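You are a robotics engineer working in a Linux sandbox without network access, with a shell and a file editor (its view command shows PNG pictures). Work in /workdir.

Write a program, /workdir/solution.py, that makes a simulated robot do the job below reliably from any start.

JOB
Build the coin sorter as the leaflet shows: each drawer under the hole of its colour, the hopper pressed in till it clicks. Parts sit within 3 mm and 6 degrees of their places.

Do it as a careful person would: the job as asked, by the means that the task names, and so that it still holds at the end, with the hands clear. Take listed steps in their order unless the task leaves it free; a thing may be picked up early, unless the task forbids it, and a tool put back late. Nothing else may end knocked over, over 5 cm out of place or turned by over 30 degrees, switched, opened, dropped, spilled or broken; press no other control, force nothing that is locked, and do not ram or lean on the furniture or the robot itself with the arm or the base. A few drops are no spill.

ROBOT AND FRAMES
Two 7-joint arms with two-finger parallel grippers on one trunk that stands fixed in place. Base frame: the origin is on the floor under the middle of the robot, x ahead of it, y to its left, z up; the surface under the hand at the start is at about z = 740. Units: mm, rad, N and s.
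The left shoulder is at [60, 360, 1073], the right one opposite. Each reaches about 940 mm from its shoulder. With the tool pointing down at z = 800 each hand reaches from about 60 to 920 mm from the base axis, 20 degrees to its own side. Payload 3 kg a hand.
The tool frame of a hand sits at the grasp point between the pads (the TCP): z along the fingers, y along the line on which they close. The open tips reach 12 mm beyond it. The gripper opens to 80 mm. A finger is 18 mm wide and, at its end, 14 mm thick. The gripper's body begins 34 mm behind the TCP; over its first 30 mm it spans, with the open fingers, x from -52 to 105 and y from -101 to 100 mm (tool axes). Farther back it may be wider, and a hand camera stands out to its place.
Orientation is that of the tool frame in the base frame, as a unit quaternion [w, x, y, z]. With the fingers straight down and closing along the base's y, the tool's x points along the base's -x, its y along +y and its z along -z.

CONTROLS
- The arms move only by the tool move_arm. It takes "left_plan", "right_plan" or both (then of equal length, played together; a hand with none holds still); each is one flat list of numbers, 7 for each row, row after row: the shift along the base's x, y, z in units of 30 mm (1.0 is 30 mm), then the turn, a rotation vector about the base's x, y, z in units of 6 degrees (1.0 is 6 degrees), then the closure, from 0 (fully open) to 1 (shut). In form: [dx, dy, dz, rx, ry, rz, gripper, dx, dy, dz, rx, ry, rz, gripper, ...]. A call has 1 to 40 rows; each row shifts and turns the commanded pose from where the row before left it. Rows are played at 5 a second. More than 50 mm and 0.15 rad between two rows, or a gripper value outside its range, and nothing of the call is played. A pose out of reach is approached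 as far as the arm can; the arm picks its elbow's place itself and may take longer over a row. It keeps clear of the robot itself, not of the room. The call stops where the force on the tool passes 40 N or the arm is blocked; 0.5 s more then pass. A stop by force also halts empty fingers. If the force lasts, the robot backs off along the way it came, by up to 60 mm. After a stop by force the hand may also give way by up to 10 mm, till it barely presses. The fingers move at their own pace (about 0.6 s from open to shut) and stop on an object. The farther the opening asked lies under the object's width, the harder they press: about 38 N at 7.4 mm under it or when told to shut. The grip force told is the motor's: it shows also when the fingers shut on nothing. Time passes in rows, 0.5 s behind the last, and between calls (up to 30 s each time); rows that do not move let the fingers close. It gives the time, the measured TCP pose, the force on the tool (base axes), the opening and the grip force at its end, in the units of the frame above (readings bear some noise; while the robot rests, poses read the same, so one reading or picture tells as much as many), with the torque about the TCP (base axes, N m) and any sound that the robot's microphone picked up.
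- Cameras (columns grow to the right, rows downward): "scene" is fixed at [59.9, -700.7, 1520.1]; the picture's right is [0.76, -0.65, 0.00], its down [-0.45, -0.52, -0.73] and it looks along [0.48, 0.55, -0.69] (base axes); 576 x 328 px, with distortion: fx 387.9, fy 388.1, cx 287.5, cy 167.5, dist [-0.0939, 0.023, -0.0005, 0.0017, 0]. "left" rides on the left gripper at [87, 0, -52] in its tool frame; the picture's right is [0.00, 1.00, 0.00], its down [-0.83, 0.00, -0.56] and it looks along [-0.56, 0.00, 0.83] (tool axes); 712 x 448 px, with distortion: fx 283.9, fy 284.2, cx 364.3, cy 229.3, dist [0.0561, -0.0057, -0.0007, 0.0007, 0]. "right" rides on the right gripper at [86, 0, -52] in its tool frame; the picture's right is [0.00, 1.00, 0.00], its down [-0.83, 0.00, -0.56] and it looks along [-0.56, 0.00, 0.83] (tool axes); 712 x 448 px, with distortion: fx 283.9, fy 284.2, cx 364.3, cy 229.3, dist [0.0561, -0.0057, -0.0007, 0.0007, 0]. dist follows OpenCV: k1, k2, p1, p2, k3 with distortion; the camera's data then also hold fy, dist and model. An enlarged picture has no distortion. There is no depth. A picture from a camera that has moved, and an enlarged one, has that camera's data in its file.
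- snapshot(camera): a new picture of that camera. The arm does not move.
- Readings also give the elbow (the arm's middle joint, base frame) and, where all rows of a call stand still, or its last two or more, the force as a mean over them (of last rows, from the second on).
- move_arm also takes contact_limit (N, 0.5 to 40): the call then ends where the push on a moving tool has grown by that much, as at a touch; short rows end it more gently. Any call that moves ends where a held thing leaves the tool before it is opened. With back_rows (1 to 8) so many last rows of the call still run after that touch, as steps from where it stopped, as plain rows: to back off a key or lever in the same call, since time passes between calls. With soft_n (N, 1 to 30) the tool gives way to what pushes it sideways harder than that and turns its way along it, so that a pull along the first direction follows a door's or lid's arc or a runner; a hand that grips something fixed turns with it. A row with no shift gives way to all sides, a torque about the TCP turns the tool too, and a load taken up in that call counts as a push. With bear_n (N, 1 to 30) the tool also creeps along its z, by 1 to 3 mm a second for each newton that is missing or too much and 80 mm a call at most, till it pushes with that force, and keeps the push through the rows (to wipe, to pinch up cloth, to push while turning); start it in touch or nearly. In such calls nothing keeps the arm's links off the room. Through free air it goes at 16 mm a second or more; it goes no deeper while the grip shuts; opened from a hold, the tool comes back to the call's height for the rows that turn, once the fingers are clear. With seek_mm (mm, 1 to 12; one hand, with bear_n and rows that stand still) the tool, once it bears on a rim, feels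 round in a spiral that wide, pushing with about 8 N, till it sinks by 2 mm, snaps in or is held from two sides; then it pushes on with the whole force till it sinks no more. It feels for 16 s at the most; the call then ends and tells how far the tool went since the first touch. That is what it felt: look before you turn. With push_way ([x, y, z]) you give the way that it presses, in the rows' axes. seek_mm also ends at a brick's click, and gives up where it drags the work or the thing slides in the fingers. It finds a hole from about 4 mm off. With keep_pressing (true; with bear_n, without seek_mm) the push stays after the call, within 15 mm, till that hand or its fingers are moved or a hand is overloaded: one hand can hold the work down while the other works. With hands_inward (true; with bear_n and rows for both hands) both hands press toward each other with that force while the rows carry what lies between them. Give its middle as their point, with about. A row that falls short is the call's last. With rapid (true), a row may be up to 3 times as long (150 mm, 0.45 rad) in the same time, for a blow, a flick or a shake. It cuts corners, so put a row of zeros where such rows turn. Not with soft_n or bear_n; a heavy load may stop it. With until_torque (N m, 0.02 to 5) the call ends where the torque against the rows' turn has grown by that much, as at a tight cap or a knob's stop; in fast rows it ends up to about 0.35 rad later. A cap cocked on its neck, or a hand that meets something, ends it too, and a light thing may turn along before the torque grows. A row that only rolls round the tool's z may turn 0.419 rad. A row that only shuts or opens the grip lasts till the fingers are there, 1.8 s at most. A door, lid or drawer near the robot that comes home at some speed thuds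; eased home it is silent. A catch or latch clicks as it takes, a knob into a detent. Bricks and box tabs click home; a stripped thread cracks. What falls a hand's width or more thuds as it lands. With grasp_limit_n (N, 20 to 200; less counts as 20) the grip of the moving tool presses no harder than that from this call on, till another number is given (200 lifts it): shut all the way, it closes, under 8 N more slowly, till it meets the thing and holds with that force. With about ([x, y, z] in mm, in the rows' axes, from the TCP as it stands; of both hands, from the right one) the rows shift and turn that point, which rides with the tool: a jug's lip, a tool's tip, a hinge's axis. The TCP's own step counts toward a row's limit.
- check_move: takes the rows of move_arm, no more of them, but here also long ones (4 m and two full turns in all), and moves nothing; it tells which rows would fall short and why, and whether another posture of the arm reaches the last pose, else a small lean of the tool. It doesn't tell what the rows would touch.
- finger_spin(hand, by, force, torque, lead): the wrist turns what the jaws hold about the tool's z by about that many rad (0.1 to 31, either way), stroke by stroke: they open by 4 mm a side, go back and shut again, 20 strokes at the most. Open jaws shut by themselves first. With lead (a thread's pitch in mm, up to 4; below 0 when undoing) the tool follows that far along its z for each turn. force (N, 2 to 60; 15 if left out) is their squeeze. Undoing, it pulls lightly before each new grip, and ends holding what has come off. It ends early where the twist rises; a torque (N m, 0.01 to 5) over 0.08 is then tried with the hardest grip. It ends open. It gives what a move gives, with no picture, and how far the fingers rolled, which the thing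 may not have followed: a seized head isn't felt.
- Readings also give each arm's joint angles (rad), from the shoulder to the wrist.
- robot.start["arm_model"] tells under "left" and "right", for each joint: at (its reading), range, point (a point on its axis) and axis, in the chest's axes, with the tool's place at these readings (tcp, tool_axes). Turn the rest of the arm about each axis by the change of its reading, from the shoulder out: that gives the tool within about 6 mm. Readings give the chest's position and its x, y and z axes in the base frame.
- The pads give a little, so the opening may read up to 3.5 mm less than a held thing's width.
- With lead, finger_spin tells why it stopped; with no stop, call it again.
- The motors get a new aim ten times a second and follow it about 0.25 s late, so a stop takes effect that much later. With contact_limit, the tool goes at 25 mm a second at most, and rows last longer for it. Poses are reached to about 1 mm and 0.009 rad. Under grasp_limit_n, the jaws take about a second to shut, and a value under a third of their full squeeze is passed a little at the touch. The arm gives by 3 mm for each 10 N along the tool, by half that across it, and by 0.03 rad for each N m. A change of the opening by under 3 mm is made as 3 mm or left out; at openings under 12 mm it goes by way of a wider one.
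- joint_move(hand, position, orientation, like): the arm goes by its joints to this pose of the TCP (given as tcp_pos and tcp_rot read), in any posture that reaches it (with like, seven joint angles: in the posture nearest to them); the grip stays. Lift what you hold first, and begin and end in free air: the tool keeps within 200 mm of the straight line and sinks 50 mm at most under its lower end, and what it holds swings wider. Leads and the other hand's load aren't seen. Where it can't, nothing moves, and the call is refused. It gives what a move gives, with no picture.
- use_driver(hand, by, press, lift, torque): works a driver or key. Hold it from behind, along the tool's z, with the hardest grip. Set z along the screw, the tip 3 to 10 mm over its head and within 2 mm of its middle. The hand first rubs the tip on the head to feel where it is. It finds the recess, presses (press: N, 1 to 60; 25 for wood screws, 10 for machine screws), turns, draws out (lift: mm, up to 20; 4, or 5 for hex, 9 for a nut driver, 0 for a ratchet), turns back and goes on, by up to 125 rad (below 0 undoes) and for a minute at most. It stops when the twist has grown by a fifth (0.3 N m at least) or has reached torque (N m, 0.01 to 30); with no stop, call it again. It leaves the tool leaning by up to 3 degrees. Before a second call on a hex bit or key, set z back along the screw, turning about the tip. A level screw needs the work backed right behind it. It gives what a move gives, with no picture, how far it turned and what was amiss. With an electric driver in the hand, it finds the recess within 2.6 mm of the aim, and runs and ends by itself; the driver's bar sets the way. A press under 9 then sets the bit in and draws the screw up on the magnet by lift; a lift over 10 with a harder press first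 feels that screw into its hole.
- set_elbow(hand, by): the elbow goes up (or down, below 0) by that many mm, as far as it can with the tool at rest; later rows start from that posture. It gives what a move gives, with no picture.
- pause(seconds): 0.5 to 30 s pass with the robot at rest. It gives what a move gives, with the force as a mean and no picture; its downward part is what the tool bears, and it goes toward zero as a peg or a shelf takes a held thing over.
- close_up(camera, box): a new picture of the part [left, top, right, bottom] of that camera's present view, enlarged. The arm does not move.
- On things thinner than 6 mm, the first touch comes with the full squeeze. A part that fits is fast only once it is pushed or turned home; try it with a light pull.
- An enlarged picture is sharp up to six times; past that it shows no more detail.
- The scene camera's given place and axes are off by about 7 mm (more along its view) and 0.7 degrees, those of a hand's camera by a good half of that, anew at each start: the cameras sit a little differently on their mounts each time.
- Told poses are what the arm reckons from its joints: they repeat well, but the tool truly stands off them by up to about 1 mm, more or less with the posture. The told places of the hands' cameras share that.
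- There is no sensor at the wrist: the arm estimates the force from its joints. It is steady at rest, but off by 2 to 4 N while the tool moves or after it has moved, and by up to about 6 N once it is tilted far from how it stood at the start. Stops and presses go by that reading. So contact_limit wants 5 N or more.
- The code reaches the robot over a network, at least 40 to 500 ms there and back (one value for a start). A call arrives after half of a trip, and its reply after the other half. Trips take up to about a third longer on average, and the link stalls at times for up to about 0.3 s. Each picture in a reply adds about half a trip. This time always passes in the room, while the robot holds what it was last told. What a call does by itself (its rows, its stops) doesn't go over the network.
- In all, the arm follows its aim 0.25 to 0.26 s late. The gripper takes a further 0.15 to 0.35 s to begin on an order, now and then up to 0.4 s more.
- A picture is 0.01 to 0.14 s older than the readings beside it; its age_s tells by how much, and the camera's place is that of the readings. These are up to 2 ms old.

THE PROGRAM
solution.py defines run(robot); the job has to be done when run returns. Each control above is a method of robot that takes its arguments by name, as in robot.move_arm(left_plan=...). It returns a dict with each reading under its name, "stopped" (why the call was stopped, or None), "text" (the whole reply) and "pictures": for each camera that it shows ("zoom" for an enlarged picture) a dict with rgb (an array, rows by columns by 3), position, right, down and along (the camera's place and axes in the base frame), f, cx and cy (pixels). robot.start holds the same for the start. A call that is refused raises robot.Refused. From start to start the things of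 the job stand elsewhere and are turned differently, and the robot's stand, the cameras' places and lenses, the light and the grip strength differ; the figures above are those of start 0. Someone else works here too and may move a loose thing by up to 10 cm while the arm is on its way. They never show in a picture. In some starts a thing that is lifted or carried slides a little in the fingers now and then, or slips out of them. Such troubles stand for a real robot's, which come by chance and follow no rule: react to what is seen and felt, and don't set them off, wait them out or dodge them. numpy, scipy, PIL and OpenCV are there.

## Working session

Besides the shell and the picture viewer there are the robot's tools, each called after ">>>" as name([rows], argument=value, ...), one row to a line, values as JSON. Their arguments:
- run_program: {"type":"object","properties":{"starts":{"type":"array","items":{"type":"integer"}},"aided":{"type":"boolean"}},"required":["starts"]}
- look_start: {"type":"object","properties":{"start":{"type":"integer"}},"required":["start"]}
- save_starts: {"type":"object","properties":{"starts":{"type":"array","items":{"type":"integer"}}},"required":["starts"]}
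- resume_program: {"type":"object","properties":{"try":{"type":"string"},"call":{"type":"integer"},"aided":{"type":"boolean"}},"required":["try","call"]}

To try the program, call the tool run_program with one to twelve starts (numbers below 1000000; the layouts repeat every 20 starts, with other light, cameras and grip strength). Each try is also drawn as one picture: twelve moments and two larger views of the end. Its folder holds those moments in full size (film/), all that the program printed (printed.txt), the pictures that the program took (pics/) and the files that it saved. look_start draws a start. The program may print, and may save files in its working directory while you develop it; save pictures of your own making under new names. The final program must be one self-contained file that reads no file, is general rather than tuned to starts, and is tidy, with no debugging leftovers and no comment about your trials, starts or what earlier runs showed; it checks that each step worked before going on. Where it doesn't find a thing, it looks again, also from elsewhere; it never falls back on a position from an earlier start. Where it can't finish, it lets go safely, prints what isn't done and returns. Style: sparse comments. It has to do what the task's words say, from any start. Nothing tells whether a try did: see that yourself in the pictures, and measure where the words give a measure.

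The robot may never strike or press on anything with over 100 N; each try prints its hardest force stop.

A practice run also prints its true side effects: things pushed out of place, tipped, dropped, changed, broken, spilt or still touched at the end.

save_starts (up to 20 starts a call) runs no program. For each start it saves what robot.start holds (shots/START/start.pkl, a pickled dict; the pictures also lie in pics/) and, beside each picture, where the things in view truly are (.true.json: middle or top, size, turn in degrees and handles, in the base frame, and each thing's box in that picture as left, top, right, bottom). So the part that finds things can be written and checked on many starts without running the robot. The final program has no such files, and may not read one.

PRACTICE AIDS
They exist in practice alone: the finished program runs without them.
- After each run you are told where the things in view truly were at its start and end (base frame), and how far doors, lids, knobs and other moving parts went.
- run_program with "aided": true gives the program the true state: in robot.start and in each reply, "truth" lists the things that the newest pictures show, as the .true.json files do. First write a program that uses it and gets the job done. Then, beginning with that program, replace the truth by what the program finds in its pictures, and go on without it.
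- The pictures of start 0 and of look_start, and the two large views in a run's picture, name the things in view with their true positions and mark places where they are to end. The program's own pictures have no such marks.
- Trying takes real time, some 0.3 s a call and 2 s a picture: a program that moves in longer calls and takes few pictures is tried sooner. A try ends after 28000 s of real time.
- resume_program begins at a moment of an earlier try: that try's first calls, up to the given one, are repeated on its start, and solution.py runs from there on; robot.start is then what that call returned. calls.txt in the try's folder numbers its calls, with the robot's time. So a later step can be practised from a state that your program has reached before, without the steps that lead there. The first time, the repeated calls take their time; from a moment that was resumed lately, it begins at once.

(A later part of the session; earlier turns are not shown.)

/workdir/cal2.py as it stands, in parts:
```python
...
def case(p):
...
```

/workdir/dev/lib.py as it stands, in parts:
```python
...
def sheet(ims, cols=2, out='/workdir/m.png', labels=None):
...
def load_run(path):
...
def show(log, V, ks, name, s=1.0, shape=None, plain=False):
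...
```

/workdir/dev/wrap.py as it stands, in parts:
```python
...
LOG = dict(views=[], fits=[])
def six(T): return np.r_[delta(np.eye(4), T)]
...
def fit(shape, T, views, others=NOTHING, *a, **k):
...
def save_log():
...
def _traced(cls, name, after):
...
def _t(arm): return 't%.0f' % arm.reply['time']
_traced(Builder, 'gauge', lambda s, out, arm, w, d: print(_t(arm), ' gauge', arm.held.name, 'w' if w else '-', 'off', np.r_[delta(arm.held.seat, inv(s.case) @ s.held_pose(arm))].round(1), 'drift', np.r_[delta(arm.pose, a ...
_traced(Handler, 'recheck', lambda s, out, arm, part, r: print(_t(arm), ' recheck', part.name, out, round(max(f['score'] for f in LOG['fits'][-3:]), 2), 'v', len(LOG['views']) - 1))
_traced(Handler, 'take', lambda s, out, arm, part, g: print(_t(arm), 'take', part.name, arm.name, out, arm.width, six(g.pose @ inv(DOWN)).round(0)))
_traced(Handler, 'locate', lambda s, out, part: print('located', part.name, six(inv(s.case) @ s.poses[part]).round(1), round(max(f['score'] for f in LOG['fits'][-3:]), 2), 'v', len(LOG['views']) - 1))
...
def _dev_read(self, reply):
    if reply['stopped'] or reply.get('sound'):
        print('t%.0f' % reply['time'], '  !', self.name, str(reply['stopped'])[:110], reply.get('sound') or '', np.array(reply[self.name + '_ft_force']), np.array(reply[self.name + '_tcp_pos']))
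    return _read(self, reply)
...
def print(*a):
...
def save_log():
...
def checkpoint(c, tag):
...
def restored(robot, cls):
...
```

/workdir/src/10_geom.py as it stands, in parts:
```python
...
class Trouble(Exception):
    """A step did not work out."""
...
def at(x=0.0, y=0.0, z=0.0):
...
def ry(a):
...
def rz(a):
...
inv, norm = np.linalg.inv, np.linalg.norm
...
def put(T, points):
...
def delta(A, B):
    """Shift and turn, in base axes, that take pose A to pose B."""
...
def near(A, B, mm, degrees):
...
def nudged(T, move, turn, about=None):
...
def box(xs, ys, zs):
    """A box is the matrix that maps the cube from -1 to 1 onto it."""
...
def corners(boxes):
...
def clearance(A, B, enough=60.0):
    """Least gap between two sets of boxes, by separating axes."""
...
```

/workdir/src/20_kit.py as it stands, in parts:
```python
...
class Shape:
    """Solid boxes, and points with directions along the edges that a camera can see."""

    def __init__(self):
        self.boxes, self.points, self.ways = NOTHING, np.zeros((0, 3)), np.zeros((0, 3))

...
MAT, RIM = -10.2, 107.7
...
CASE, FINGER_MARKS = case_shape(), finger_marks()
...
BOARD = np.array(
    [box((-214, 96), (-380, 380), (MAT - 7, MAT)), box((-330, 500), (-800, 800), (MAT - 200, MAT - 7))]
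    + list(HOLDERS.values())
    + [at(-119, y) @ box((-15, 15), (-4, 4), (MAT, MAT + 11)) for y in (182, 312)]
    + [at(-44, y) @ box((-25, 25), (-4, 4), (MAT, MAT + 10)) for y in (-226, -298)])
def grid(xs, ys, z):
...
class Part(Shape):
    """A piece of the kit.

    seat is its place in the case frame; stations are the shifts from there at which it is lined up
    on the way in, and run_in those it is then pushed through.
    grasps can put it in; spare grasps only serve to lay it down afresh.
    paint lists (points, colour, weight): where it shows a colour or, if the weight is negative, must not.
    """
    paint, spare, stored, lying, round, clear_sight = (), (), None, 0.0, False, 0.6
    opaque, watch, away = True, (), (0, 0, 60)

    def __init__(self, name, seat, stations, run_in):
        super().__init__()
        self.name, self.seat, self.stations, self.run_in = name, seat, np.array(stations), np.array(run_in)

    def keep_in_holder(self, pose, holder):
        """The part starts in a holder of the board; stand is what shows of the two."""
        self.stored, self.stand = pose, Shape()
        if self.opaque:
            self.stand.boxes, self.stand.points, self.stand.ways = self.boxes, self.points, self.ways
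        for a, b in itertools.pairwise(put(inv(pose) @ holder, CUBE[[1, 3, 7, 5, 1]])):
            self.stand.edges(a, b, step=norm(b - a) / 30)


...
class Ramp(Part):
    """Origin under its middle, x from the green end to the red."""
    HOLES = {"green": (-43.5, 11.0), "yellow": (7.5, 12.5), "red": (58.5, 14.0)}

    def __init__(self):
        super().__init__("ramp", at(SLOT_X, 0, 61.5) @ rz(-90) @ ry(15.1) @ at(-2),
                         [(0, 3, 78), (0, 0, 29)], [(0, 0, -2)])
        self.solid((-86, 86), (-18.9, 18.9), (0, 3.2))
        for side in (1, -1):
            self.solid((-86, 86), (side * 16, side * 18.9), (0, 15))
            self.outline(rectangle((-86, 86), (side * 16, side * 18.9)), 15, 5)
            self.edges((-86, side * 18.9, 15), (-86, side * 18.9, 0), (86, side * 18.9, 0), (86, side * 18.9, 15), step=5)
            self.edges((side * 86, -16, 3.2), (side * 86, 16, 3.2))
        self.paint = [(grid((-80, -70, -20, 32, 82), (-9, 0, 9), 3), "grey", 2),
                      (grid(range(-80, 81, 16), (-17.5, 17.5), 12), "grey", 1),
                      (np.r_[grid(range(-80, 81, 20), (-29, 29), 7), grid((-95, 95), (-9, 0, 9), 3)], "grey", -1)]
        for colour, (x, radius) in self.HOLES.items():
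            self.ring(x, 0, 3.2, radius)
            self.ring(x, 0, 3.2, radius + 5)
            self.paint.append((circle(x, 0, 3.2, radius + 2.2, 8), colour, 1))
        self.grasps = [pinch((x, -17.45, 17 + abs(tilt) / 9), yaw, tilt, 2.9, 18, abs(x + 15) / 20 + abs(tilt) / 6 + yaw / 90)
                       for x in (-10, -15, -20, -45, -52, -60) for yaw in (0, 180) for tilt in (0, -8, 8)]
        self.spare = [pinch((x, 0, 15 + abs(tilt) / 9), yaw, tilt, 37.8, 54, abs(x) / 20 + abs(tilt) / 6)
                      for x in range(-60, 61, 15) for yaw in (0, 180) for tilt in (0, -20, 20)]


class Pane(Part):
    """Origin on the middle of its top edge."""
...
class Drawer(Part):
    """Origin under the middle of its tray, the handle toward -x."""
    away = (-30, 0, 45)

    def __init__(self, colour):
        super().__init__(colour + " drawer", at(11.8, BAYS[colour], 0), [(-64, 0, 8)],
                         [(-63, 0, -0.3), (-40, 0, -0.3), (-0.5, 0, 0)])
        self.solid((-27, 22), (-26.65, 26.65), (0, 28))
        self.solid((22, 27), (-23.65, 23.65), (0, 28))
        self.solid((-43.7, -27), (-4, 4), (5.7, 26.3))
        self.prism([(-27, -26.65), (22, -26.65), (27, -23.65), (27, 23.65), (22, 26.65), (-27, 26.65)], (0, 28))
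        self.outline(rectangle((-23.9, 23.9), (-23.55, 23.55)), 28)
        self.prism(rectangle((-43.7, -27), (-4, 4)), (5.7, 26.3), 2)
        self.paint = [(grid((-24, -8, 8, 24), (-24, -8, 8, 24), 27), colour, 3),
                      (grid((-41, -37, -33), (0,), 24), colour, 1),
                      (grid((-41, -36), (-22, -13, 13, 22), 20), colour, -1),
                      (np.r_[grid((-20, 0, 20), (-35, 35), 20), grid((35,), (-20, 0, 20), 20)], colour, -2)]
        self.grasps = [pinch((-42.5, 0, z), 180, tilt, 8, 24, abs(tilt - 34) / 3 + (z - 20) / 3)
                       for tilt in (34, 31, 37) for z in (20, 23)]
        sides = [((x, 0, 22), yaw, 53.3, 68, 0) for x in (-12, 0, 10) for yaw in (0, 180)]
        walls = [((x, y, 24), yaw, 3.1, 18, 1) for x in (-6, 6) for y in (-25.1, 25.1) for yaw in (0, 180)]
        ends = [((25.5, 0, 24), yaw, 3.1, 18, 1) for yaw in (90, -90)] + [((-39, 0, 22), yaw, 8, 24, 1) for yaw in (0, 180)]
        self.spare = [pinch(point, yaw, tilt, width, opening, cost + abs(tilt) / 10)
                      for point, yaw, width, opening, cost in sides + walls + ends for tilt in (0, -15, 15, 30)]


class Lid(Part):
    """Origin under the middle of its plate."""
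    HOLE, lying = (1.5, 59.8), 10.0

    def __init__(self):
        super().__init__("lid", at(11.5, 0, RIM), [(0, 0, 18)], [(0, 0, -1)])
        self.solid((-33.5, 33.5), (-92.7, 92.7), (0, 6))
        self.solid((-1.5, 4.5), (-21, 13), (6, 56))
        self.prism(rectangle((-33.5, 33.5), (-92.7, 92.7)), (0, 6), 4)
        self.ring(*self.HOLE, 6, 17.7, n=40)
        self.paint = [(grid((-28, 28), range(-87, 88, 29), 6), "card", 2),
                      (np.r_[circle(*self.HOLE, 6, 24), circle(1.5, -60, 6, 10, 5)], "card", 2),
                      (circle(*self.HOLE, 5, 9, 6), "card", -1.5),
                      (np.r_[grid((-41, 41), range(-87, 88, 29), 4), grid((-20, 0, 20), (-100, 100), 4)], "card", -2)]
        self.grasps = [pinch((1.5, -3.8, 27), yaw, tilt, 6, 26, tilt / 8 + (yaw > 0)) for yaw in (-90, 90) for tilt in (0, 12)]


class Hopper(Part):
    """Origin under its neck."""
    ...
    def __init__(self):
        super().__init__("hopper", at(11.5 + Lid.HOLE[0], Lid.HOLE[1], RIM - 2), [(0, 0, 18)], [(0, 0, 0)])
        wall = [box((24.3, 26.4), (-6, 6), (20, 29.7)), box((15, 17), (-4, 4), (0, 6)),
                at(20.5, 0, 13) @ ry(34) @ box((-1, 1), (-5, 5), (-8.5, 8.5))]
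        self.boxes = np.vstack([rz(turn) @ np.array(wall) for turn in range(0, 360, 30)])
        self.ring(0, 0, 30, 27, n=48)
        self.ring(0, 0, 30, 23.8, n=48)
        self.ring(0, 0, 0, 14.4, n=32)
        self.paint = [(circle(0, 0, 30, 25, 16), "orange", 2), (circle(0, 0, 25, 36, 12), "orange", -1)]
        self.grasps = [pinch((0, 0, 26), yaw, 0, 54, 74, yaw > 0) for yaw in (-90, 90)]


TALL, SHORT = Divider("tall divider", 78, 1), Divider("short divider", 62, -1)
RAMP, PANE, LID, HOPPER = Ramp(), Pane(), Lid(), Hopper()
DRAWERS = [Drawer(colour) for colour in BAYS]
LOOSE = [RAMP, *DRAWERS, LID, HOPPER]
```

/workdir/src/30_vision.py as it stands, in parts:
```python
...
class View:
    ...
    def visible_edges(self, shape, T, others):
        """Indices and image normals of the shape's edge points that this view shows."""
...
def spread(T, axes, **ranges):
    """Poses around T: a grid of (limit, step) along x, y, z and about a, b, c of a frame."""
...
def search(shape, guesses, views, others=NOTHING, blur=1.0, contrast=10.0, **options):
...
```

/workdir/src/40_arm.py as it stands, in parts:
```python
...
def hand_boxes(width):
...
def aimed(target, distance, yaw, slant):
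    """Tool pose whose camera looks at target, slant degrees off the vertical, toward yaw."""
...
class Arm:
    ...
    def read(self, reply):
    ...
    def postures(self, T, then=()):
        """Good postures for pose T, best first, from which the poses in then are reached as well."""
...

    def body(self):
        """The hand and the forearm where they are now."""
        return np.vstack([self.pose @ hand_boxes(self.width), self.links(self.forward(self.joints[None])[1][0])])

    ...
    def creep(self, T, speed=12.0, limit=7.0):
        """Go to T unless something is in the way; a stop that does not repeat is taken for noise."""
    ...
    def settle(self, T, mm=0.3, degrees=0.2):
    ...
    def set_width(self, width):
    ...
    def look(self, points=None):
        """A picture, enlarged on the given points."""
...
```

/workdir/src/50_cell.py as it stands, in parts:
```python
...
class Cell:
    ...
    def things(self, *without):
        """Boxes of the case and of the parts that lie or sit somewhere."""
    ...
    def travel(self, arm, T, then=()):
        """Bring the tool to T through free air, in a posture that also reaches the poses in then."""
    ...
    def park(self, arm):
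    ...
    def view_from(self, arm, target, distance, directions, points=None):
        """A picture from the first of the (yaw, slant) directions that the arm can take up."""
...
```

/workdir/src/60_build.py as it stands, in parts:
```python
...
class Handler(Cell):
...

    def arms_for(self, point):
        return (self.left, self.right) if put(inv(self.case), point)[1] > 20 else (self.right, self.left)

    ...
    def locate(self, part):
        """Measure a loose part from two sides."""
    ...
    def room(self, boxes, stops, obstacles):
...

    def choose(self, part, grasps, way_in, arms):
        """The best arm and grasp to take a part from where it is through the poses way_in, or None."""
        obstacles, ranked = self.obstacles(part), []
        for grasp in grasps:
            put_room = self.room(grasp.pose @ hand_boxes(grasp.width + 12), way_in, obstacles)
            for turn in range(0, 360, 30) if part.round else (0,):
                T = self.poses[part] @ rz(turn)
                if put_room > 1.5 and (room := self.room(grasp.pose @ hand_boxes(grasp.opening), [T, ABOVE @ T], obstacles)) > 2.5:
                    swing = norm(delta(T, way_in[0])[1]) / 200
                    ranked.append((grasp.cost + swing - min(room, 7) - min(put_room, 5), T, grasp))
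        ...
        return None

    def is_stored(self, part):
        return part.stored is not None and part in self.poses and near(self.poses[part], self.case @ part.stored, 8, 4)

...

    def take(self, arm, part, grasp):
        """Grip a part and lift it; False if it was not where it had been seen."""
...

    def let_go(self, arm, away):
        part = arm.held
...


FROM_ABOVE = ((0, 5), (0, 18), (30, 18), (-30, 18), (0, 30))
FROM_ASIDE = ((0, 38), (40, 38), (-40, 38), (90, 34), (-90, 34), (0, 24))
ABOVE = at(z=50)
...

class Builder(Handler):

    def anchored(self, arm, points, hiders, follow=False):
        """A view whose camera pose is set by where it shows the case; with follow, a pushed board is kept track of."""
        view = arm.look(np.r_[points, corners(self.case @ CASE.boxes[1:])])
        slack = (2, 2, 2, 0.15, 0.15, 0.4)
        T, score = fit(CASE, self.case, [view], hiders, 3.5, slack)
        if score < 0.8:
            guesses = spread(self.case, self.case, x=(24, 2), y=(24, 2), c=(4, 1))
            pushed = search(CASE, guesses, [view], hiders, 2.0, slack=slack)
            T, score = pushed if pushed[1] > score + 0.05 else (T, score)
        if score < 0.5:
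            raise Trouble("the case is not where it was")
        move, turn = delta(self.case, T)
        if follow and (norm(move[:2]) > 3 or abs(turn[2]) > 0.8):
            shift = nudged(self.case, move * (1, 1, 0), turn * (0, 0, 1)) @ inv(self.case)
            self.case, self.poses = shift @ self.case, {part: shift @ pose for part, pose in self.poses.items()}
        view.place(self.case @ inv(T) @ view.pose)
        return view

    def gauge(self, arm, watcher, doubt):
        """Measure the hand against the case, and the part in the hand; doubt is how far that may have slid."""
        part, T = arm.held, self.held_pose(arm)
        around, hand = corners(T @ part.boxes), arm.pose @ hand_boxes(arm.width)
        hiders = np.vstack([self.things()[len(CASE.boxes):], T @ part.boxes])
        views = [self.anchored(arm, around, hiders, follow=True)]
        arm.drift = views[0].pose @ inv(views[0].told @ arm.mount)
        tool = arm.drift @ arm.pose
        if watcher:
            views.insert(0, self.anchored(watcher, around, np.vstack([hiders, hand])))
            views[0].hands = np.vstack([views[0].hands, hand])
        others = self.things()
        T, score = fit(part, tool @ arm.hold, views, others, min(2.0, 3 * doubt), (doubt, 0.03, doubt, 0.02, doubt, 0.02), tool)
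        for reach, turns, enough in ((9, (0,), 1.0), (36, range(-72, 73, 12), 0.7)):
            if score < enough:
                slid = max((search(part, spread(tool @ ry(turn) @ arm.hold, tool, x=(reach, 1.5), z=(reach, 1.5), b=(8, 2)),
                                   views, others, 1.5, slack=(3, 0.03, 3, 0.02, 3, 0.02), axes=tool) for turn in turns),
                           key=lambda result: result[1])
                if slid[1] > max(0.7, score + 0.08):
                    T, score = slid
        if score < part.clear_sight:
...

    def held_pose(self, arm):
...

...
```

View /workdir/m.png

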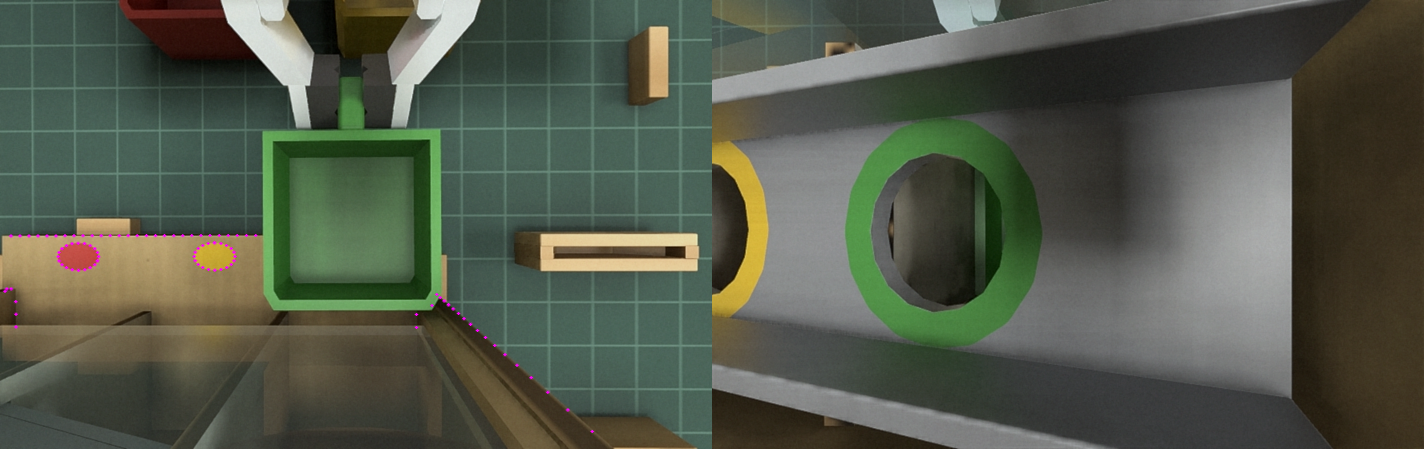

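```bash
cd /workdir; python3 - <<'E'
p='src/60_build.py'; s=open(p).read()
a=s.index('class Builder(')
s=s[:a]+'''class Builder(Handler):

    def anchor(self, view, hiders, follow=False):
        """Set a view's camera pose by where it shows the case; with follow, keep track of a pushed board."""
        slack = (2, 2, 2, 0.15, 0.15, 0.4)
        T, score = fit(CASE, self.case, [view], hiders, 3.5, slack)
        if score < 0.8:
            guesses = spread(self.case, self.case, x=(24, 2), y=(24, 2), c=(4, 1))
            pushed = search(CASE, guesses, [view], hiders, 2.0, slack=slack)
            T, score = pushed if pushed[1] > score + 0.05 else (T, score)
        if score < 0.5:
            raise Trouble("the case is not where it was")
        move, turn = delta(self.case, T)
        if follow and (norm(move[:2]) > 3 or abs(turn[2]) > 0.8):
            shift = nudged(self.case, move * (1, 1, 0), turn * (0, 0, 1)) @ inv(self.case)
            self.case, self.poses = shift @ self.case, {part: shift @ pose for part, pose in self.poses.items()}
        view.place(self.case @ inv(T) @ view.pose)

    def gauge(self, arm, watcher, doubt):
        """Measure the hand against the case, then the part in the hand."""
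        boxes, hand = arm.held_pose() @ arm.held.boxes, arm.pose @ hand_boxes(arm.width)
        around = corners(np.vstack([boxes, self.case @ CASE.boxes[1:]]))
        hiders = np.vstack([self.things()[len(CASE.boxes):], boxes])
        views = [arm.look(around)]
        self.anchor(views[0], hiders, follow=True)
        arm.drift = views[0].pose @ inv(views[0].told @ arm.mount)
        if watcher:
            views.insert(0, watcher.look(around))
            views[0].hands = np.vstack([views[0].hands, hand])
            self.anchor(views[0], hiders)
        self.find_hold(arm, views, doubt)

    def aim(self, arm, shift):
        """The tool pose that holds the part this far from its seat."""
        return inv(arm.drift) @ self.case @ at(*shift) @ arm.held.seat @ inv(arm.hold)

    def is_home(self, part, T):
        return near(self.case @ part.seat, T, 2.2, 180 if part.round else 3)

    def align(self, arm, watcher, shift, doubt):
        for _ in range(3):
            self.gauge(arm, watcher, doubt)
            close = near(arm.pose, self.aim(arm, shift), 3, 1.5)
            arm.settle(self.aim(arm, shift))
            if close:
                return

    def post(self, watcher, part):
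        """Put the free hand where its camera sees the part go in."""
        target = put(self.case @ at(*part.stations[0] * 0.9) @ part.seat, part.points.mean(0))
        for distance, (yaw, slant) in itertools.product((300, 360), part.watch):
            with suppress(Trouble):
                self.travel(watcher, aimed(target, distance, -yaw * watcher.side, slant))
                return watcher
        return None

    def way_in(self, part):
        return [self.case @ at(*shift) @ part.seat for shift in (*part.stations, *part.run_in)]

    def slide_in(self, arm, watcher, bias):
        """One go from the first station to the seat; True if the part got there."""
        part = arm.held
        for k, shift in enumerate(part.stations):
            if not arm.creep(self.aim(arm, shift), 25):
                return False
            self.align(arm, watcher, shift, 0.05 if k else 3.0)
        if bias.any():
            arm.settle(self.aim(arm, part.stations[-1] + bias))
        for shift in part.run_in:
            if not arm.creep(self.aim(arm, shift + bias)):
                break
        if part not in DRAWERS:
            self.gauge(arm, watcher, 0.05)
        return self.is_home(part, arm.held_pose())

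    def insert(self, arm):
        part = arm.held
        first, *rest = [T @ inv(arm.hold) for T in self.way_in(part)]
        self.travel(arm, first, rest)
        watcher = self.post(self.other(arm), part)
        for bias in ((0, 0, 0), (0, 0, 0), (0, 0.7, 0), (0, -0.7, 0), (-0.7, 0, 0), (0.7, 0, 0)):
            if self.slide_in(arm, watcher, np.array(bias)):
                return self.let_go(arm)
            out = self.case[:3, :3] @ (part.stations[-1] * np.eye(3)[np.abs(part.stations[-1]).argmax()])
            left = out @ (self.aim(arm, part.stations[-1]) - arm.pose)[:3, 3] / (out @ out)
            arm.move(at(*out * max(left, 0.1)) @ arm.pose, 30)
        raise Trouble(f"the {part.name} does not go in")

    def inspect(self, arm, part):
        """See whether a part sits in its seat."""
        self.park(self.other(arm))
        seat = self.case @ part.seat
        around = corners(np.vstack([seat @ part.boxes, self.case @ CASE.boxes]))
        view = self.view_from(arm, put(self.case, (0, 0, 55)), 250, [(-yaw * arm.side, slant) for yaw, slant in FROM_FRONT], around)
        self.anchor(view, np.vstack([self.things(part)[len(CASE.boxes):], seat @ part.boxes]), follow=True)
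        seat = self.case @ part.seat
        self.poses[part], score = fit(part, seat, [view], self.things(part, PANE), 3.0, (3, 3, 3, 3, 3, 3))
        return score

    def fetch(self, part):
        for _ in range(8):
            if part in LOOSE:
                self.locate(part)
            plan = self.choose(part, part.grasps, self.way_in(part))
            if plan is None:
                self.restage(self.in_the_way(part) or part)
            elif self.take(*plan, part):
                return plan[0]
        raise Trouble(f"the {part.name} could not be taken")

    def in_the_way(self, part):
        """A loose part that lies where this one or the hand must pass."""
        bulk = np.vstack([part.boxes, part.grasps[0].pose @ hand_boxes(part.grasps[0].width + 12)])
        for other in self.lying():
            if other is not part and self.room(bulk, self.way_in(part), self.poses[other] @ other.boxes) < 3:
                return other
        return None

    def install(self, part):
        arm = self.fetch(part)
        self.insert(arm)
        self.seated.append(part)
        self.inspect(arm, part)


FROM_FRONT = ((22, 48), (0, 48), (22, 38), (0, 34))
'''
a=s.index('    def choose('); b=s.index('    def is_stored(')
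s=s[:a]+'''    def choose(self, part, grasps, way_in):
        """The best arm and grasp to take a part from where it is through the poses way_in, or None."""
        obstacles, ranked = self.obstacles(part), []
        if any(self.room(part.boxes, way_in, self.poses[other] @ other.boxes) < 3 for other in self.lying() if other is not part):
            return None
        for grasp in grasps:
            put_room = self.room(grasp.pose @ hand_boxes(grasp.width + 12), way_in, obstacles)
            for turn in range(0, 360, 30) if part.round else (0,):
                T = self.poses[part] @ rz(turn)
                if put_room > 1.5 and (room := self.room(grasp.pose @ hand_boxes(grasp.opening), [T, ABOVE @ T], obstacles)) > 2.5:
                    swing = norm(delta(T, way_in[0])[1]) / 200
                    ranked.append((grasp.cost + swing - min(room, 7) - min(put_room, 5), T, grasp))
        for _, T, grasp in sorted(ranked, key=lambda option: option[0])[:12]:
            pick, places = T @ grasp.pose, [pose @ grasp.pose for pose in way_in]
            for arm in self.arms_for(T[:3, 3]):
                if arm.postures(ABOVE @ pick, [pick]) and arm.postures(places[0], places[1:]):
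                    self.poses[part] = T
                    return arm, grasp
        return None

'''+s[b:]
s=s.replace("def take(self, arm, part, grasp):","def take(self, arm, grasp, part):")
a=s.index('    def let_go('); b=s.index('FROM_ABOVE = ')
s=s[:a]+'''    def find_hold(self, arm, views, doubt):
        """Measure the part in the hand, where it can only slide in the plane of the pads."""
        part, tool, others = arm.held, arm.drift @ arm.pose, self.things()
        T, score = fit(part, tool @ arm.hold, views, others, min(2.0, 3 * doubt), (doubt, 0.03, doubt, 0.02, doubt, 0.02), tool)
        for reach, turns, enough in ((9, (0,), 0.95), (36, range(-72, 73, 12), 0.65)):
            if score < enough:
                slid = max((search(part, spread(tool @ ry(turn) @ arm.hold, tool, x=(reach, 1.5), z=(reach, 1.5), b=(8, 2)),
                                   views, others, 1.5, slack=(3, 0.03, 3, 0.02, 3, 0.02), axes=tool) for turn in turns),
                           key=lambda result: result[1])
                if slid[1] > max(0.7, score + 0.08):
                    T, score = slid
        if score < 0.5:
            raise Trouble(f"the {part.name} cannot be made out in the hand")
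        arm.hold = inv(tool) @ T
        return score

    def let_go(self, arm):
        part = arm.held
        self.poses[part], arm.held = arm.held_pose(), None
        arm.set_width(arm.grasp.width + 12)
        arm.move(at(z=60) @ arm.pose, 60)

    def free_spots(self, part):
        """Poses on the mat, nearest first, where a part lies clear and can be taken up again."""
        reserved = self.case @ box((-150, 0), (-115, 115), (MAT, 100))
        obstacles = np.vstack([self.things(part), self.case @ BOARD[2:]])
        here = inv(self.case) @ self.poses.get(part, self.case)
        places = sorted(grid(range(-185, -40, 24), range(-336, 337, 24), MAT + part.foot), key=lambda p: norm(p - here[:3, 3]))
        for place in places:
            for turn in part.turns:
                T = self.case @ at(*place) @ rz(turn)
                on_mat = np.abs(put(inv(self.case @ BOARD[0]), corners(T @ part.boxes))[:, :2]).max() < 1
                hand = T @ part.grasps[0].pose @ hand_boxes(part.grasps[0].opening)
                if on_mat and clearance(T @ part.boxes, np.vstack([obstacles, [reserved]])) > 14 and clearance(hand, obstacles) > 8:
                    yield T

    def lay_down(self, arm, T):
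        self.travel(arm, ABOVE @ T @ inv(arm.hold), [T @ inv(arm.hold)])
        arm.drift = np.eye(4)
        self.find_hold(arm, [arm.look(corners(arm.held_pose() @ arm.held.boxes))], 2.0)
        arm.move(at(z=15) @ T @ inv(arm.hold), 60)
        arm.creep(T @ inv(arm.hold))
        self.let_go(arm)

    def restage(self, part):
        """Lay a part down afresh, where it is easy to take and in nobody's way."""
        self.locate(part)
        for T in itertools.islice(self.free_spots(part), 0, 60, 4):
            if plan := self.choose(part, [*part.spare, *part.grasps], [ABOVE @ T, T]):
                if self.take(*plan, part):
                    self.lay_down(plan[0], T)
                return
        raise Trouble(f"the {part.name} cannot be got at")


'''+s[b:]
s=s.replace('''    def arms_for(''','''    def lying(self):
        return [part for part in LOOSE if part in self.poses and part not in self.seated]

    def arms_for(''')
open(p,'w').write(s)
p='src/40_arm.py'; s=open(p).read()
s=s.replace('''    def body(self):''','''    def held_pose(self):
        return self.drift @ self.pose @ self.hold

    def body(self):''')
open(p,'w').write(s)
p='src/20_kit.py'; s=open(p).read()
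s=s.replace("opaque, watch, away = True, (), (0, 0, 60)","opaque, watch, foot, turns = True, (), 0.0, (0, 45, -45)")
s=s.replace("    away = (-30, 0, 45)\n","")
s=s.replace("    HOLES = {\"green\"","    turns = (-90, -45, 0)\n    HOLES = {\"green\"")
s=s.replace("HOLE, lying = (1.5, 59.8), 10.0","HOLE, lying, foot, turns = (1.5, 59.8), 10.0, 6.0, (0, 90)")
open(p,'w').write(s)
p='dev/wrap.py'; s=open(p).read()
import re
a=s.index("_traced(Builder, 'gauge'"); b=s.index("_traced(Handler, 'recheck'")
s=s[:a]+'''_traced(Handler, 'find_hold', lambda s, out, arm, w, d: print(_t(arm), ' gauge', arm.held.name, len(w), 'off', np.r_[delta(arm.held.seat, inv(s.case) @ arm.held_pose())].round(1), 'dr', delta(arm.pose, arm.drift @ arm.pose)[0].round(1), 'hold', six(arm.hold @ arm.grasp.pose).round(1)[[0, 2, 4]], 'sc', round(out, 2), 'v', len(LOG['views']) - 1))
_traced(Builder, 'inspect', lambda s, out, arm, part: print(_t(arm), 'INSPECT', part.name, out, np.r_[delta(part.seat, inv(s.case) @ s.poses[part])].round(1) if part in s.poses else None, 'v', len(LOG['views']) - 1))
_traced(Handler, 'lay_down', lambda s, out, arm, T: print(_t(arm), 'LAID', six(inv(s.case) @ T).round(0)))
'''+s[b:]
s=s.replace("lambda s, out, arm, part, g: print(_t(arm), 'take'","lambda s, out, arm, g, part: print(_t(arm), 'take'")
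s=s.replace("if reply['stopped'] or reply.get('sound'):","snd = {k: v for k, v in reply.items() if 'sound' in k or 'hear' in k}\n    if reply['stopped'] or snd:").replace("reply.get('sound') or ''","snd or ''")
open(p,'w').write(s)
E
cat > dev/t4.py <<'E'
def run(robot):
    try:
        c = restored(robot, Builder)
        for part in (TALL, SHORT, RAMP, PANE, *DRAWERS, LID):
            if part not in c.seated:
                c.install(part); checkpoint(c, part.name)
        arm = c.fetch(HOPPER)
        first, *rest = [T @ inv(arm.hold) for T in c.way_in(HOPPER)]
        c.travel(arm, first, rest)
        c.slide_in(arm, None, np.zeros(3))
        for lim in (10, 15, 20, 25, 30):
            arm.move(at(z=-10) @ arm.pose, 5, contact_limit=lim); print(arm.reply['text'][-600:] if lim == 10 else '')
            c.gauge(arm, None, 0.5)
        c.let_go(arm); c.inspect(arm, HOPPER)
    except Exception:
        print(traceback.format_exc()[-900:])
    finally:
        save_log()
E
./res 020_start2 pane dev/t4.py
```

```text
020_start2 ['233', '382.6', 's', 'pause']
```

>>> resume_program(try="020_start2", call=233)

```text
start 2: the program ran to its end; ended at 640 s after 154 calls; force stops 0; side effects: sorter lid is still touched; picture: runs/022_start2/film.png
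truly, at the start (base frame, mm): tall divider middle [693.0, 116.0, 792.0], turned -90.0 degrees; short divider middle [608.0, 116.0, 784.0], turned -90.0 degrees; coin ramp middle [567.0, 277.0, 754.0], turned -61.0 degrees; front pane middle [713.0, -311.0, 786.0], turned -90.0 degrees; yellow coin drawer middle [484.0, 31.0, 761.0], turned -90.0 degrees; red coin drawer middle [485.0, -49.0, 761.0], turned -90.0 degrees; green coin drawer middle [444.0, -176.0, 761.0], turned 58.0 degrees; sorter lid middle [604.0, -311.0, 782.0], turned -90.0 degrees; coin hopper middle [464.0, -275.0, 762.0], turned -5.0 degrees; sorter case middle [647.0, -49.0, 806.0], turned -90.0 degrees; sorter kit board middle [588.0, -49.0, 753.0], turned -90.0 degrees
truly, at the end (base frame, mm): tall divider middle [660.0, -19.0, 791.0], turned -1.0 degrees; short divider middle [661.0, -78.0, 783.0], turned -1.0 degrees; coin ramp middle [660.0, -51.0, 825.0], turned -89.0 degrees; front pane middle [631.0, -48.0, 826.0], turned -90.0 degrees; yellow coin drawer middle [651.0, -49.0, 771.0], turned -90.0 degrees; red coin drawer middle [651.0, -109.0, 771.0], turned -90.0 degrees; green coin drawer middle [651.0, 10.0, 771.0], turned -90.0 degrees; sorter lid middle [658.0, -49.0, 909.0], turned -90.0 degrees; coin hopper middle [464.0, -275.0, 762.0], turned -5.0 degrees; sorter case middle [647.0, -49.0, 806.0], turned -90.0 degrees; sorter kit board middle [588.0, -49.0, 753.0], turned -90.0 degrees; sorter leaflet middle [923.0, -83.0, 873.0], turned -84.0 degrees
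```

```bash
cd /workdir; r=$(ls runs | tail -1); echo $r; ./dbg $r
```

```text
022_start2
located green drawer [-209 -122.8 -11.6 -0.3 -0.1 147.9] 0.94 v 2
t403 recheck green drawer True 1.0 v 3
t410 recheck green drawer True 1.0 v 4
t415 take green drawer right True 7.3 [-42 0 23 -53 0 172.]
t424 gauge green drawer 1 off [-63.9 -0.6 9.1 -0.3 0.2 0.1] dr [0.3 -0.3 1.5] hold [-0.1 0.4 -0.2] sc 1.0 v 5
t451 INSPECT green drawer 0.7795335 [0.7 0.2 -0.4 0.3 0 0.2] v 6
located yellow drawer [-153.5 79.9 -11.1 0 -0.3 -0.] 1.0 v 9
t476 recheck yellow drawer True 1.0 v 10
t486 recheck yellow drawer True 1.0 v 11
t491 take yellow drawer left True 7.3 [-42 0 23 -53 0 172.]
t498 gauge yellow drawer 1 off [-64.5 0.1 8.9 0.1 0.3 0.1] dr [-0.5 0 0.6] hold [0.1 -0.3 -0.1] sc 1.0 v 12
t523 INSPECT yellow drawer 0.824771 [0 -0.9 -0.4 -0.7 -0.4 -0.5] v 13
located red drawer [-153.4 0.3 -11 0.3 -0.1 -0.1] 1.0 v 16
t550 recheck red drawer True 1.0 v 17
t558 recheck red drawer True 1.0 v 18
t563 take red drawer right True 7.3 [-42 0 23 -53 0 172.]
t571 gauge red drawer 1 off [-64.2 -0.5 9.4 -0.2 0.6 0.4] dr [-0.6 -0.5 1.2] hold [0.4 -0.1 -0.5] sc 0.99 v 19
t596 INSPECT red drawer 0.8715958 [0.3 0.1 0.4 0.1 -0.3 0.3] v 20
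located lid [-42.5 -261.4 -1.7 0.1 -0.5 -0.1] 0.89 v 23
t616 recheck lid True 1.0 v 24
t626 recheck lid True 1.0 v 25
t632 take lid right True 5.8 [2 -4 27 0 0 -90.]
 call last):
<run_path>.Trouble: the case is not where it was
```

```bash
cd /workdir; cat > /tmp/a.py <<'E'
exec(open('/workdir/dev/lib.py').read())
log,V=load_run('/workdir/runs/022_start2')
sheet(show(log,V,[20],'red drawer')+show(log,V,[23,25],'lid')+show(log,V,[26],'case'))
for f in log['fits'][-4:]: print(f['name'],round(f['score'],2),six(f['T']),[k for k,_ in f['views']])
E
python3 /tmp/a.py
```

```text
lid 0.78 [ 603.77 -307.89  757.53   -0.33   -0.47   -0.15] [25]
lid 1.0 [ 603.76 -310.15  757.29   -0.02   -0.34   -0.18] [25]
case 0.0 [646.53 -48.85 758.58   0.     0.    -0.03] [26]
case 0.0 [646.53 -48.85 758.58   0.     0.    -0.03] [26]
```

View /workdir/m.png

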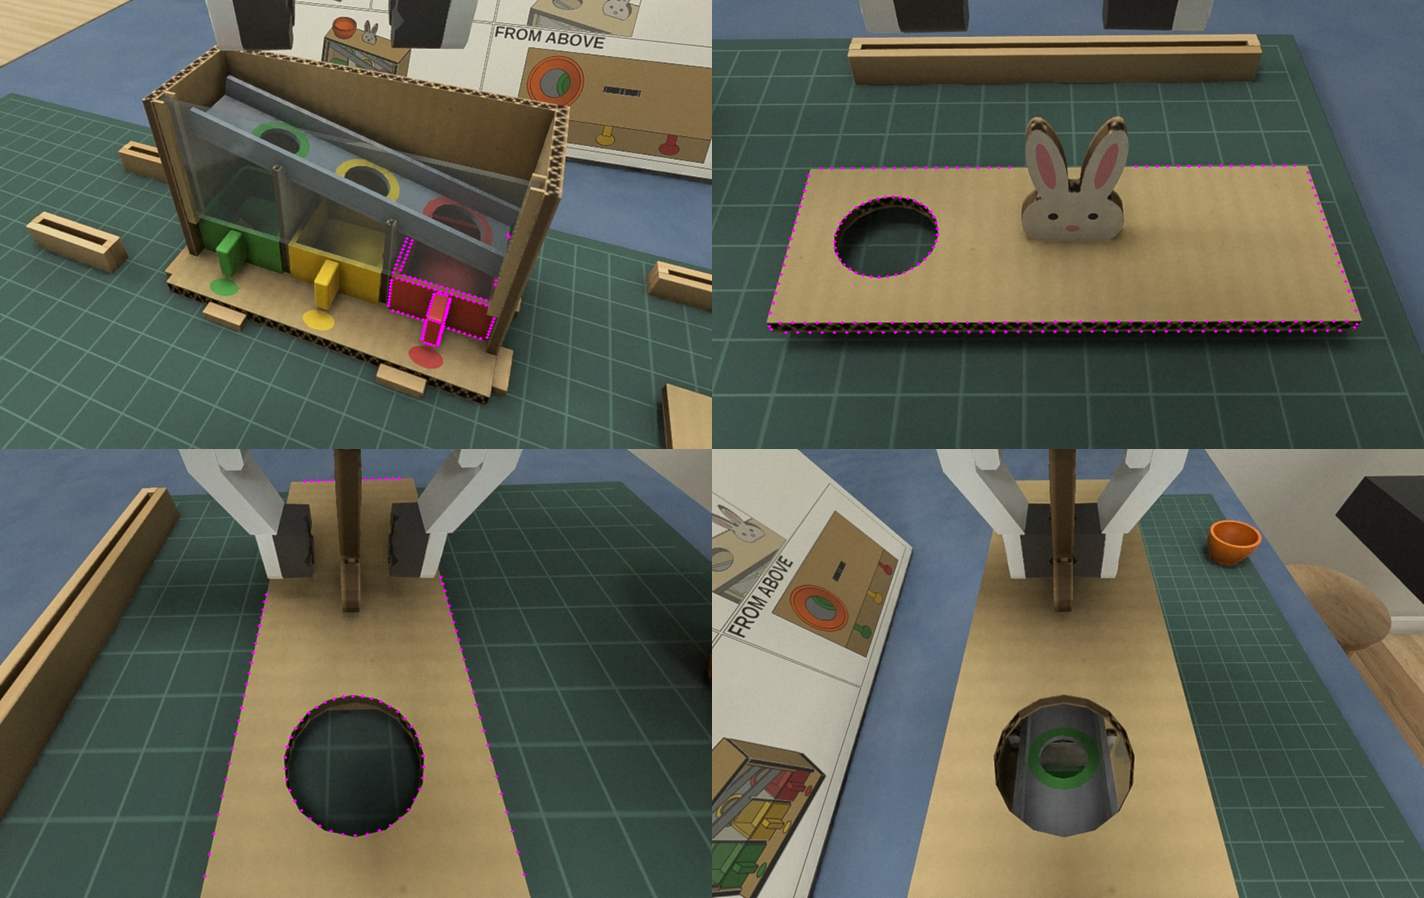

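```bash
cd /workdir; python3 - <<'E'
p='src/60_build.py'; s=open(p).read()
a=s.index('    def anchor('); b=s.index('    def aim(')
s=s[:a]+'''    def anchor(self, view, landmark, hiders, follow=False):
        """Set a view's camera pose by where it shows the landmark; with follow, keep track of a pushed board."""
        slack = (2, 2, 2, 0.15, 0.15, 0.4)
        T, score = fit(landmark, self.case, [view], hiders, 3.5, slack)
        if score < 0.8:
            guesses = spread(self.case, self.case, x=(24, 2), y=(24, 2), c=(4, 1))
            pushed = search(landmark, guesses, [view], hiders, 2.0, slack=slack)
            T, score = pushed if pushed[1] > score + 0.05 else (T, score)
        if score < 0.5:
            raise Trouble("the case is not where it was")
        move, turn = delta(self.case, T)
        if follow and (norm(move[:2]) > 3 or abs(turn[2]) > 0.8):
            shift = nudged(self.case, move * (1, 1, 0), turn * (0, 0, 1)) @ inv(self.case)
            self.case, self.poses = shift @ self.case, {part: shift @ pose for part, pose in self.poses.items()}
        view.place(self.case @ inv(T) @ view.pose)

    def gauge(self, arm, watcher, doubt):
        """Measure the hand against the case, then the part in the hand, as far as these are in view."""
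        part, hand = arm.held, arm.pose @ hand_boxes(arm.width)
        landmark, boxes = part.landmark, arm.held_pose() @ part.boxes
        around = np.r_[corners(boxes), put(self.case, landmark.points)]
        hiders = np.vstack([self.things(LID)[len(CASE.boxes):], boxes])
        views = [arm.look(around)]
        if len(views[0].visible_edges(landmark, self.case, hiders)[0]) > 40:
            self.anchor(views[0], landmark, hiders, follow=True)
            arm.drift = views[0].pose @ inv(views[0].told @ arm.mount)
        views[0].place(arm.drift @ views[0].told @ arm.mount)
        if watcher:
            views.insert(0, watcher.look(around))
            views[0].hands = np.vstack([views[0].hands, hand])
            self.anchor(views[0], landmark, hiders)
        if len(views[0].visible_edges(part, arm.held_pose(), self.things())[0]) > 30:
            self.find_hold(arm, views, doubt)

'''+s[b:]
s=s.replace('''        if part not in DRAWERS:
            self.gauge(arm, watcher, 0.05)
''','''        self.gauge(arm, watcher, 0.05)
''')
s=s.replace("self.anchor(view, np.vstack([self.things(part)","self.anchor(view, CASE, np.vstack([self.things(part)")
open(p,'w').write(s)
p='src/20_kit.py'; s=open(p).read()
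s=s.replace("opaque, watch, foot, turns = True, (), 0.0, (0, 45, -45)","opaque, watch, foot, turns, landmark = True, (), 0.0, (0, 45, -45), CASE")
s=s.replace("at(11.5, 0, RIM), [(0, 0, 18)]","at(11.5, 0, RIM), [(-66, 0, 20), (0, 0, 14)]")
s=s.replace('''    def __init__(self):
        super().__init__("hopper", at(11.5 + Lid.HOLE[0], Lid.HOLE[1], RIM - 2),''','''    def __init__(self, lid):
        super().__init__("hopper", lid.seat @ at(*lid.HOLE, -2),''')
s=s.replace('''        wall = [box((24.3''','''        self.landmark = Shape()
        self.landmark.boxes, self.landmark.points, self.landmark.ways = lid.seat @ lid.boxes, put(lid.seat, lid.points), lid.ways
        wall = [box((24.3''')
s=s.replace("RAMP, PANE, LID, HOPPER = Ramp(), Pane(), Lid(), Hopper()","RAMP, PANE, LID = Ramp(), Pane(), Lid()\nHOPPER = Hopper(LID)")
open(p,'w').write(s)
E
echo "HOPPER.landmark.name = 'landmark'" >> dev/wrap.py; echo "SHAPES['landmark'] = HOPPER.landmark" >> dev/lib.py
./res 022_start2 "red drawer" dev/t4.py
```

```text
022_start2 ['357', '598.0', 's', 'pause']
```

>>> resume_program(try="022_start2", call=357)

```text
start 2: the program ran to its end; ended at 767 s after 110 calls; force stops 1, the hardest at 42 N; side effects: none; picture: runs/023_start2/film.png
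truly, at the start (base frame, mm): tall divider middle [693.0, 116.0, 792.0], turned -90.0 degrees; short divider middle [608.0, 116.0, 784.0], turned -90.0 degrees; coin ramp middle [567.0, 277.0, 754.0], turned -61.0 degrees; front pane middle [713.0, -311.0, 786.0], turned -90.0 degrees; yellow coin drawer middle [484.0, 31.0, 761.0], turned -90.0 degrees; red coin drawer middle [485.0, -49.0, 761.0], turned -90.0 degrees; green coin drawer middle [444.0, -176.0, 761.0], turned 58.0 degrees; sorter lid middle [604.0, -311.0, 782.0], turned -90.0 degrees; coin hopper middle [464.0, -275.0, 762.0], turned -5.0 degrees; sorter case middle [647.0, -49.0, 806.0], turned -90.0 degrees; sorter kit board middle [588.0, -49.0, 753.0], turned -90.0 degrees
truly, at the end (base frame, mm): tall divider middle [660.0, -18.0, 791.0], turned -1.0 degrees; short divider middle [661.0, -78.0, 783.0], turned -1.0 degrees; coin ramp middle [660.0, -50.0, 825.0], turned -90.0 degrees; front pane middle [631.0, -47.0, 826.0], turned -90.0 degrees; yellow coin drawer middle [651.0, -48.0, 771.0], turned -90.0 degrees; red coin drawer middle [650.0, -108.0, 771.0], turned -90.0 degrees; green coin drawer middle [651.0, 11.0, 771.0], turned -90.0 degrees; sorter lid middle [659.0, -48.0, 890.0], turned -90.0 degrees; coin hopper middle [660.0, 12.0, 880.0], turned 0.0 degrees; sorter case middle [647.0, -48.0, 806.0], turned -90.0 degrees; sorter kit board middle [588.0, -49.0, 753.0], turned -90.0 degrees; sorter leaflet middle [923.0, -83.0, 873.0], turned -84.0 degrees
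```

```bash
cd /workdir; r=$(ls runs | tail -1); echo $r; ./dbg $r
```

```text
023_start2
located lid [-42.6 -261.5 -1.3 0 -0.3 -0.1] 0.95 v 2
t617 recheck lid True 1.0 v 3
t628 recheck lid True 1.0 v 4
t633 take lid right True 5.8 [2 -4 27 0 0 -90.]
t641 gauge lid 1 off [-66.7 -0.2 20.2 0.5 0.3 -0.3] dr [-0.3 -0.1 0.3] hold [0 0.1 0.4] sc 0.84 v 5
t651 gauge lid 1 off [-0.3 0.4 14.4 0.2 0.1 -0.] dr [-0.3 0 0.2] hold [0 0.1 0.4] sc 0.89 v 6
t660 gauge lid 1 off [-0.5 0.2 -0.3 0.1 0 0.] dr [-0.3 0 0.2] hold [0 0.1 0.4] sc 0.89 v 7
t671 INSPECT lid 0.94908845 [-0.7 -0.2 0.6 0.1 -0.2 0.2] v 8
located hopper [-181.8 -225.9 -11.2 0.1 -0.1 -4.9] 1.0 v 11
t690 recheck hopper True 1.0 v 12
t700 recheck hopper True 0.96 v 13
t706 take hopper right True 53.2 [0 0 26 0 0 -90.]
t715 gauge hopper 1 off [0.2 -0.3 19.2 -0.1 0.3 -0.2] dr [0.2 -0.2 1.3] hold [-0.8 0.4 0.3] sc 0.88 v 14
t724 gauge hopper 1 off [0 -0.1 3.1 0 0.1 0.3] dr [0.2 -0.5 1.2] hold [-0.8 0.4 0.3] sc 0.94 v 15
t728 ! right stopped in row 8 (right hand) F [1.4 -1.5 0.1] [659.9 11.9 892.6]
6]
right_tcp_rot: [0.001, 0.707, 0.708, -0.001]
right_ft_force: [1.4, -1.5, 0.1]
right_wrist_torque: [0.0, 0.28, -0.04]
right_grip_width: 53.2
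right_grasp_force: 29.2
right_joint angles: [1.189, 0.895, -0.843, 1.503, 0.719, 1.075, 1.751]
right_elbow: [221.8, -122.1, 1228.0]
right joints allow a turn about the tool's z of: [0.349, -6.109]
chest position: [0.1, 0.1, 1073.0]
chest axes: [[1.0, 0.0, 0.0], [0.0, 1.0, 0.0], [0.0, 0.0, 1.0]]
stopped in row 8 (right hand): the force on the tool changed by as much as was asked; the commanded pose now lies on the row's line, as far along as the tool got
t729 gauge hopper 1 off [-0.2 -0.4 3.3 0 0 0.3] dr [0.2 -0.3 1.2] hold [-0.8 0.2 0.1] sc 0.93 v 16
t733 ! right stopped in row 7 (right hand) F [1.2 -1.4 0.3] [659.8 11.7 892.8]

t734 gauge hopper 1 off [0 -0.1 3.3 0 0 0.3] dr [-0.3 -0.2 1.] hold [-0.8 0.2 0.1] sc 0.95 v 17
t738 ! right None {'heard': 'snap'} [-2.1 -1.6 16.4] [660.1 12 891.2]

t739 gauge hopper 1 off [0 -0.1 2 0 -0.1 0.4] dr [-0.8 -0.4 1.3] hold [-0.8 0.2 -0.1] sc 0.94 v 18

t745 gauge hopper 1 off [0.4 -0.1 2 0 -0.9 0.3] dr [-1.4 -1.2 1.4] hold [-1 -2.1 0.1] sc 0.93 v 19
t748 ! right stopped in row 9 (right hand): the force on the tool passed its limit at 42 N (the readings are from after the [-0.4 -1.8 3.3] [662.3 13.2 888.9]

t749 gauge hopper 1 off [1.2 48.3 -24.9 50.3 -1.3 1.] dr [-2.5 -1.4 1.1] hold [27.5 34 50.3] sc 0.94 v 20
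t766 INSPECT hopper 0.942029 [0.8 1.4 2.1 0.2 -0.1 0.] v 21
```

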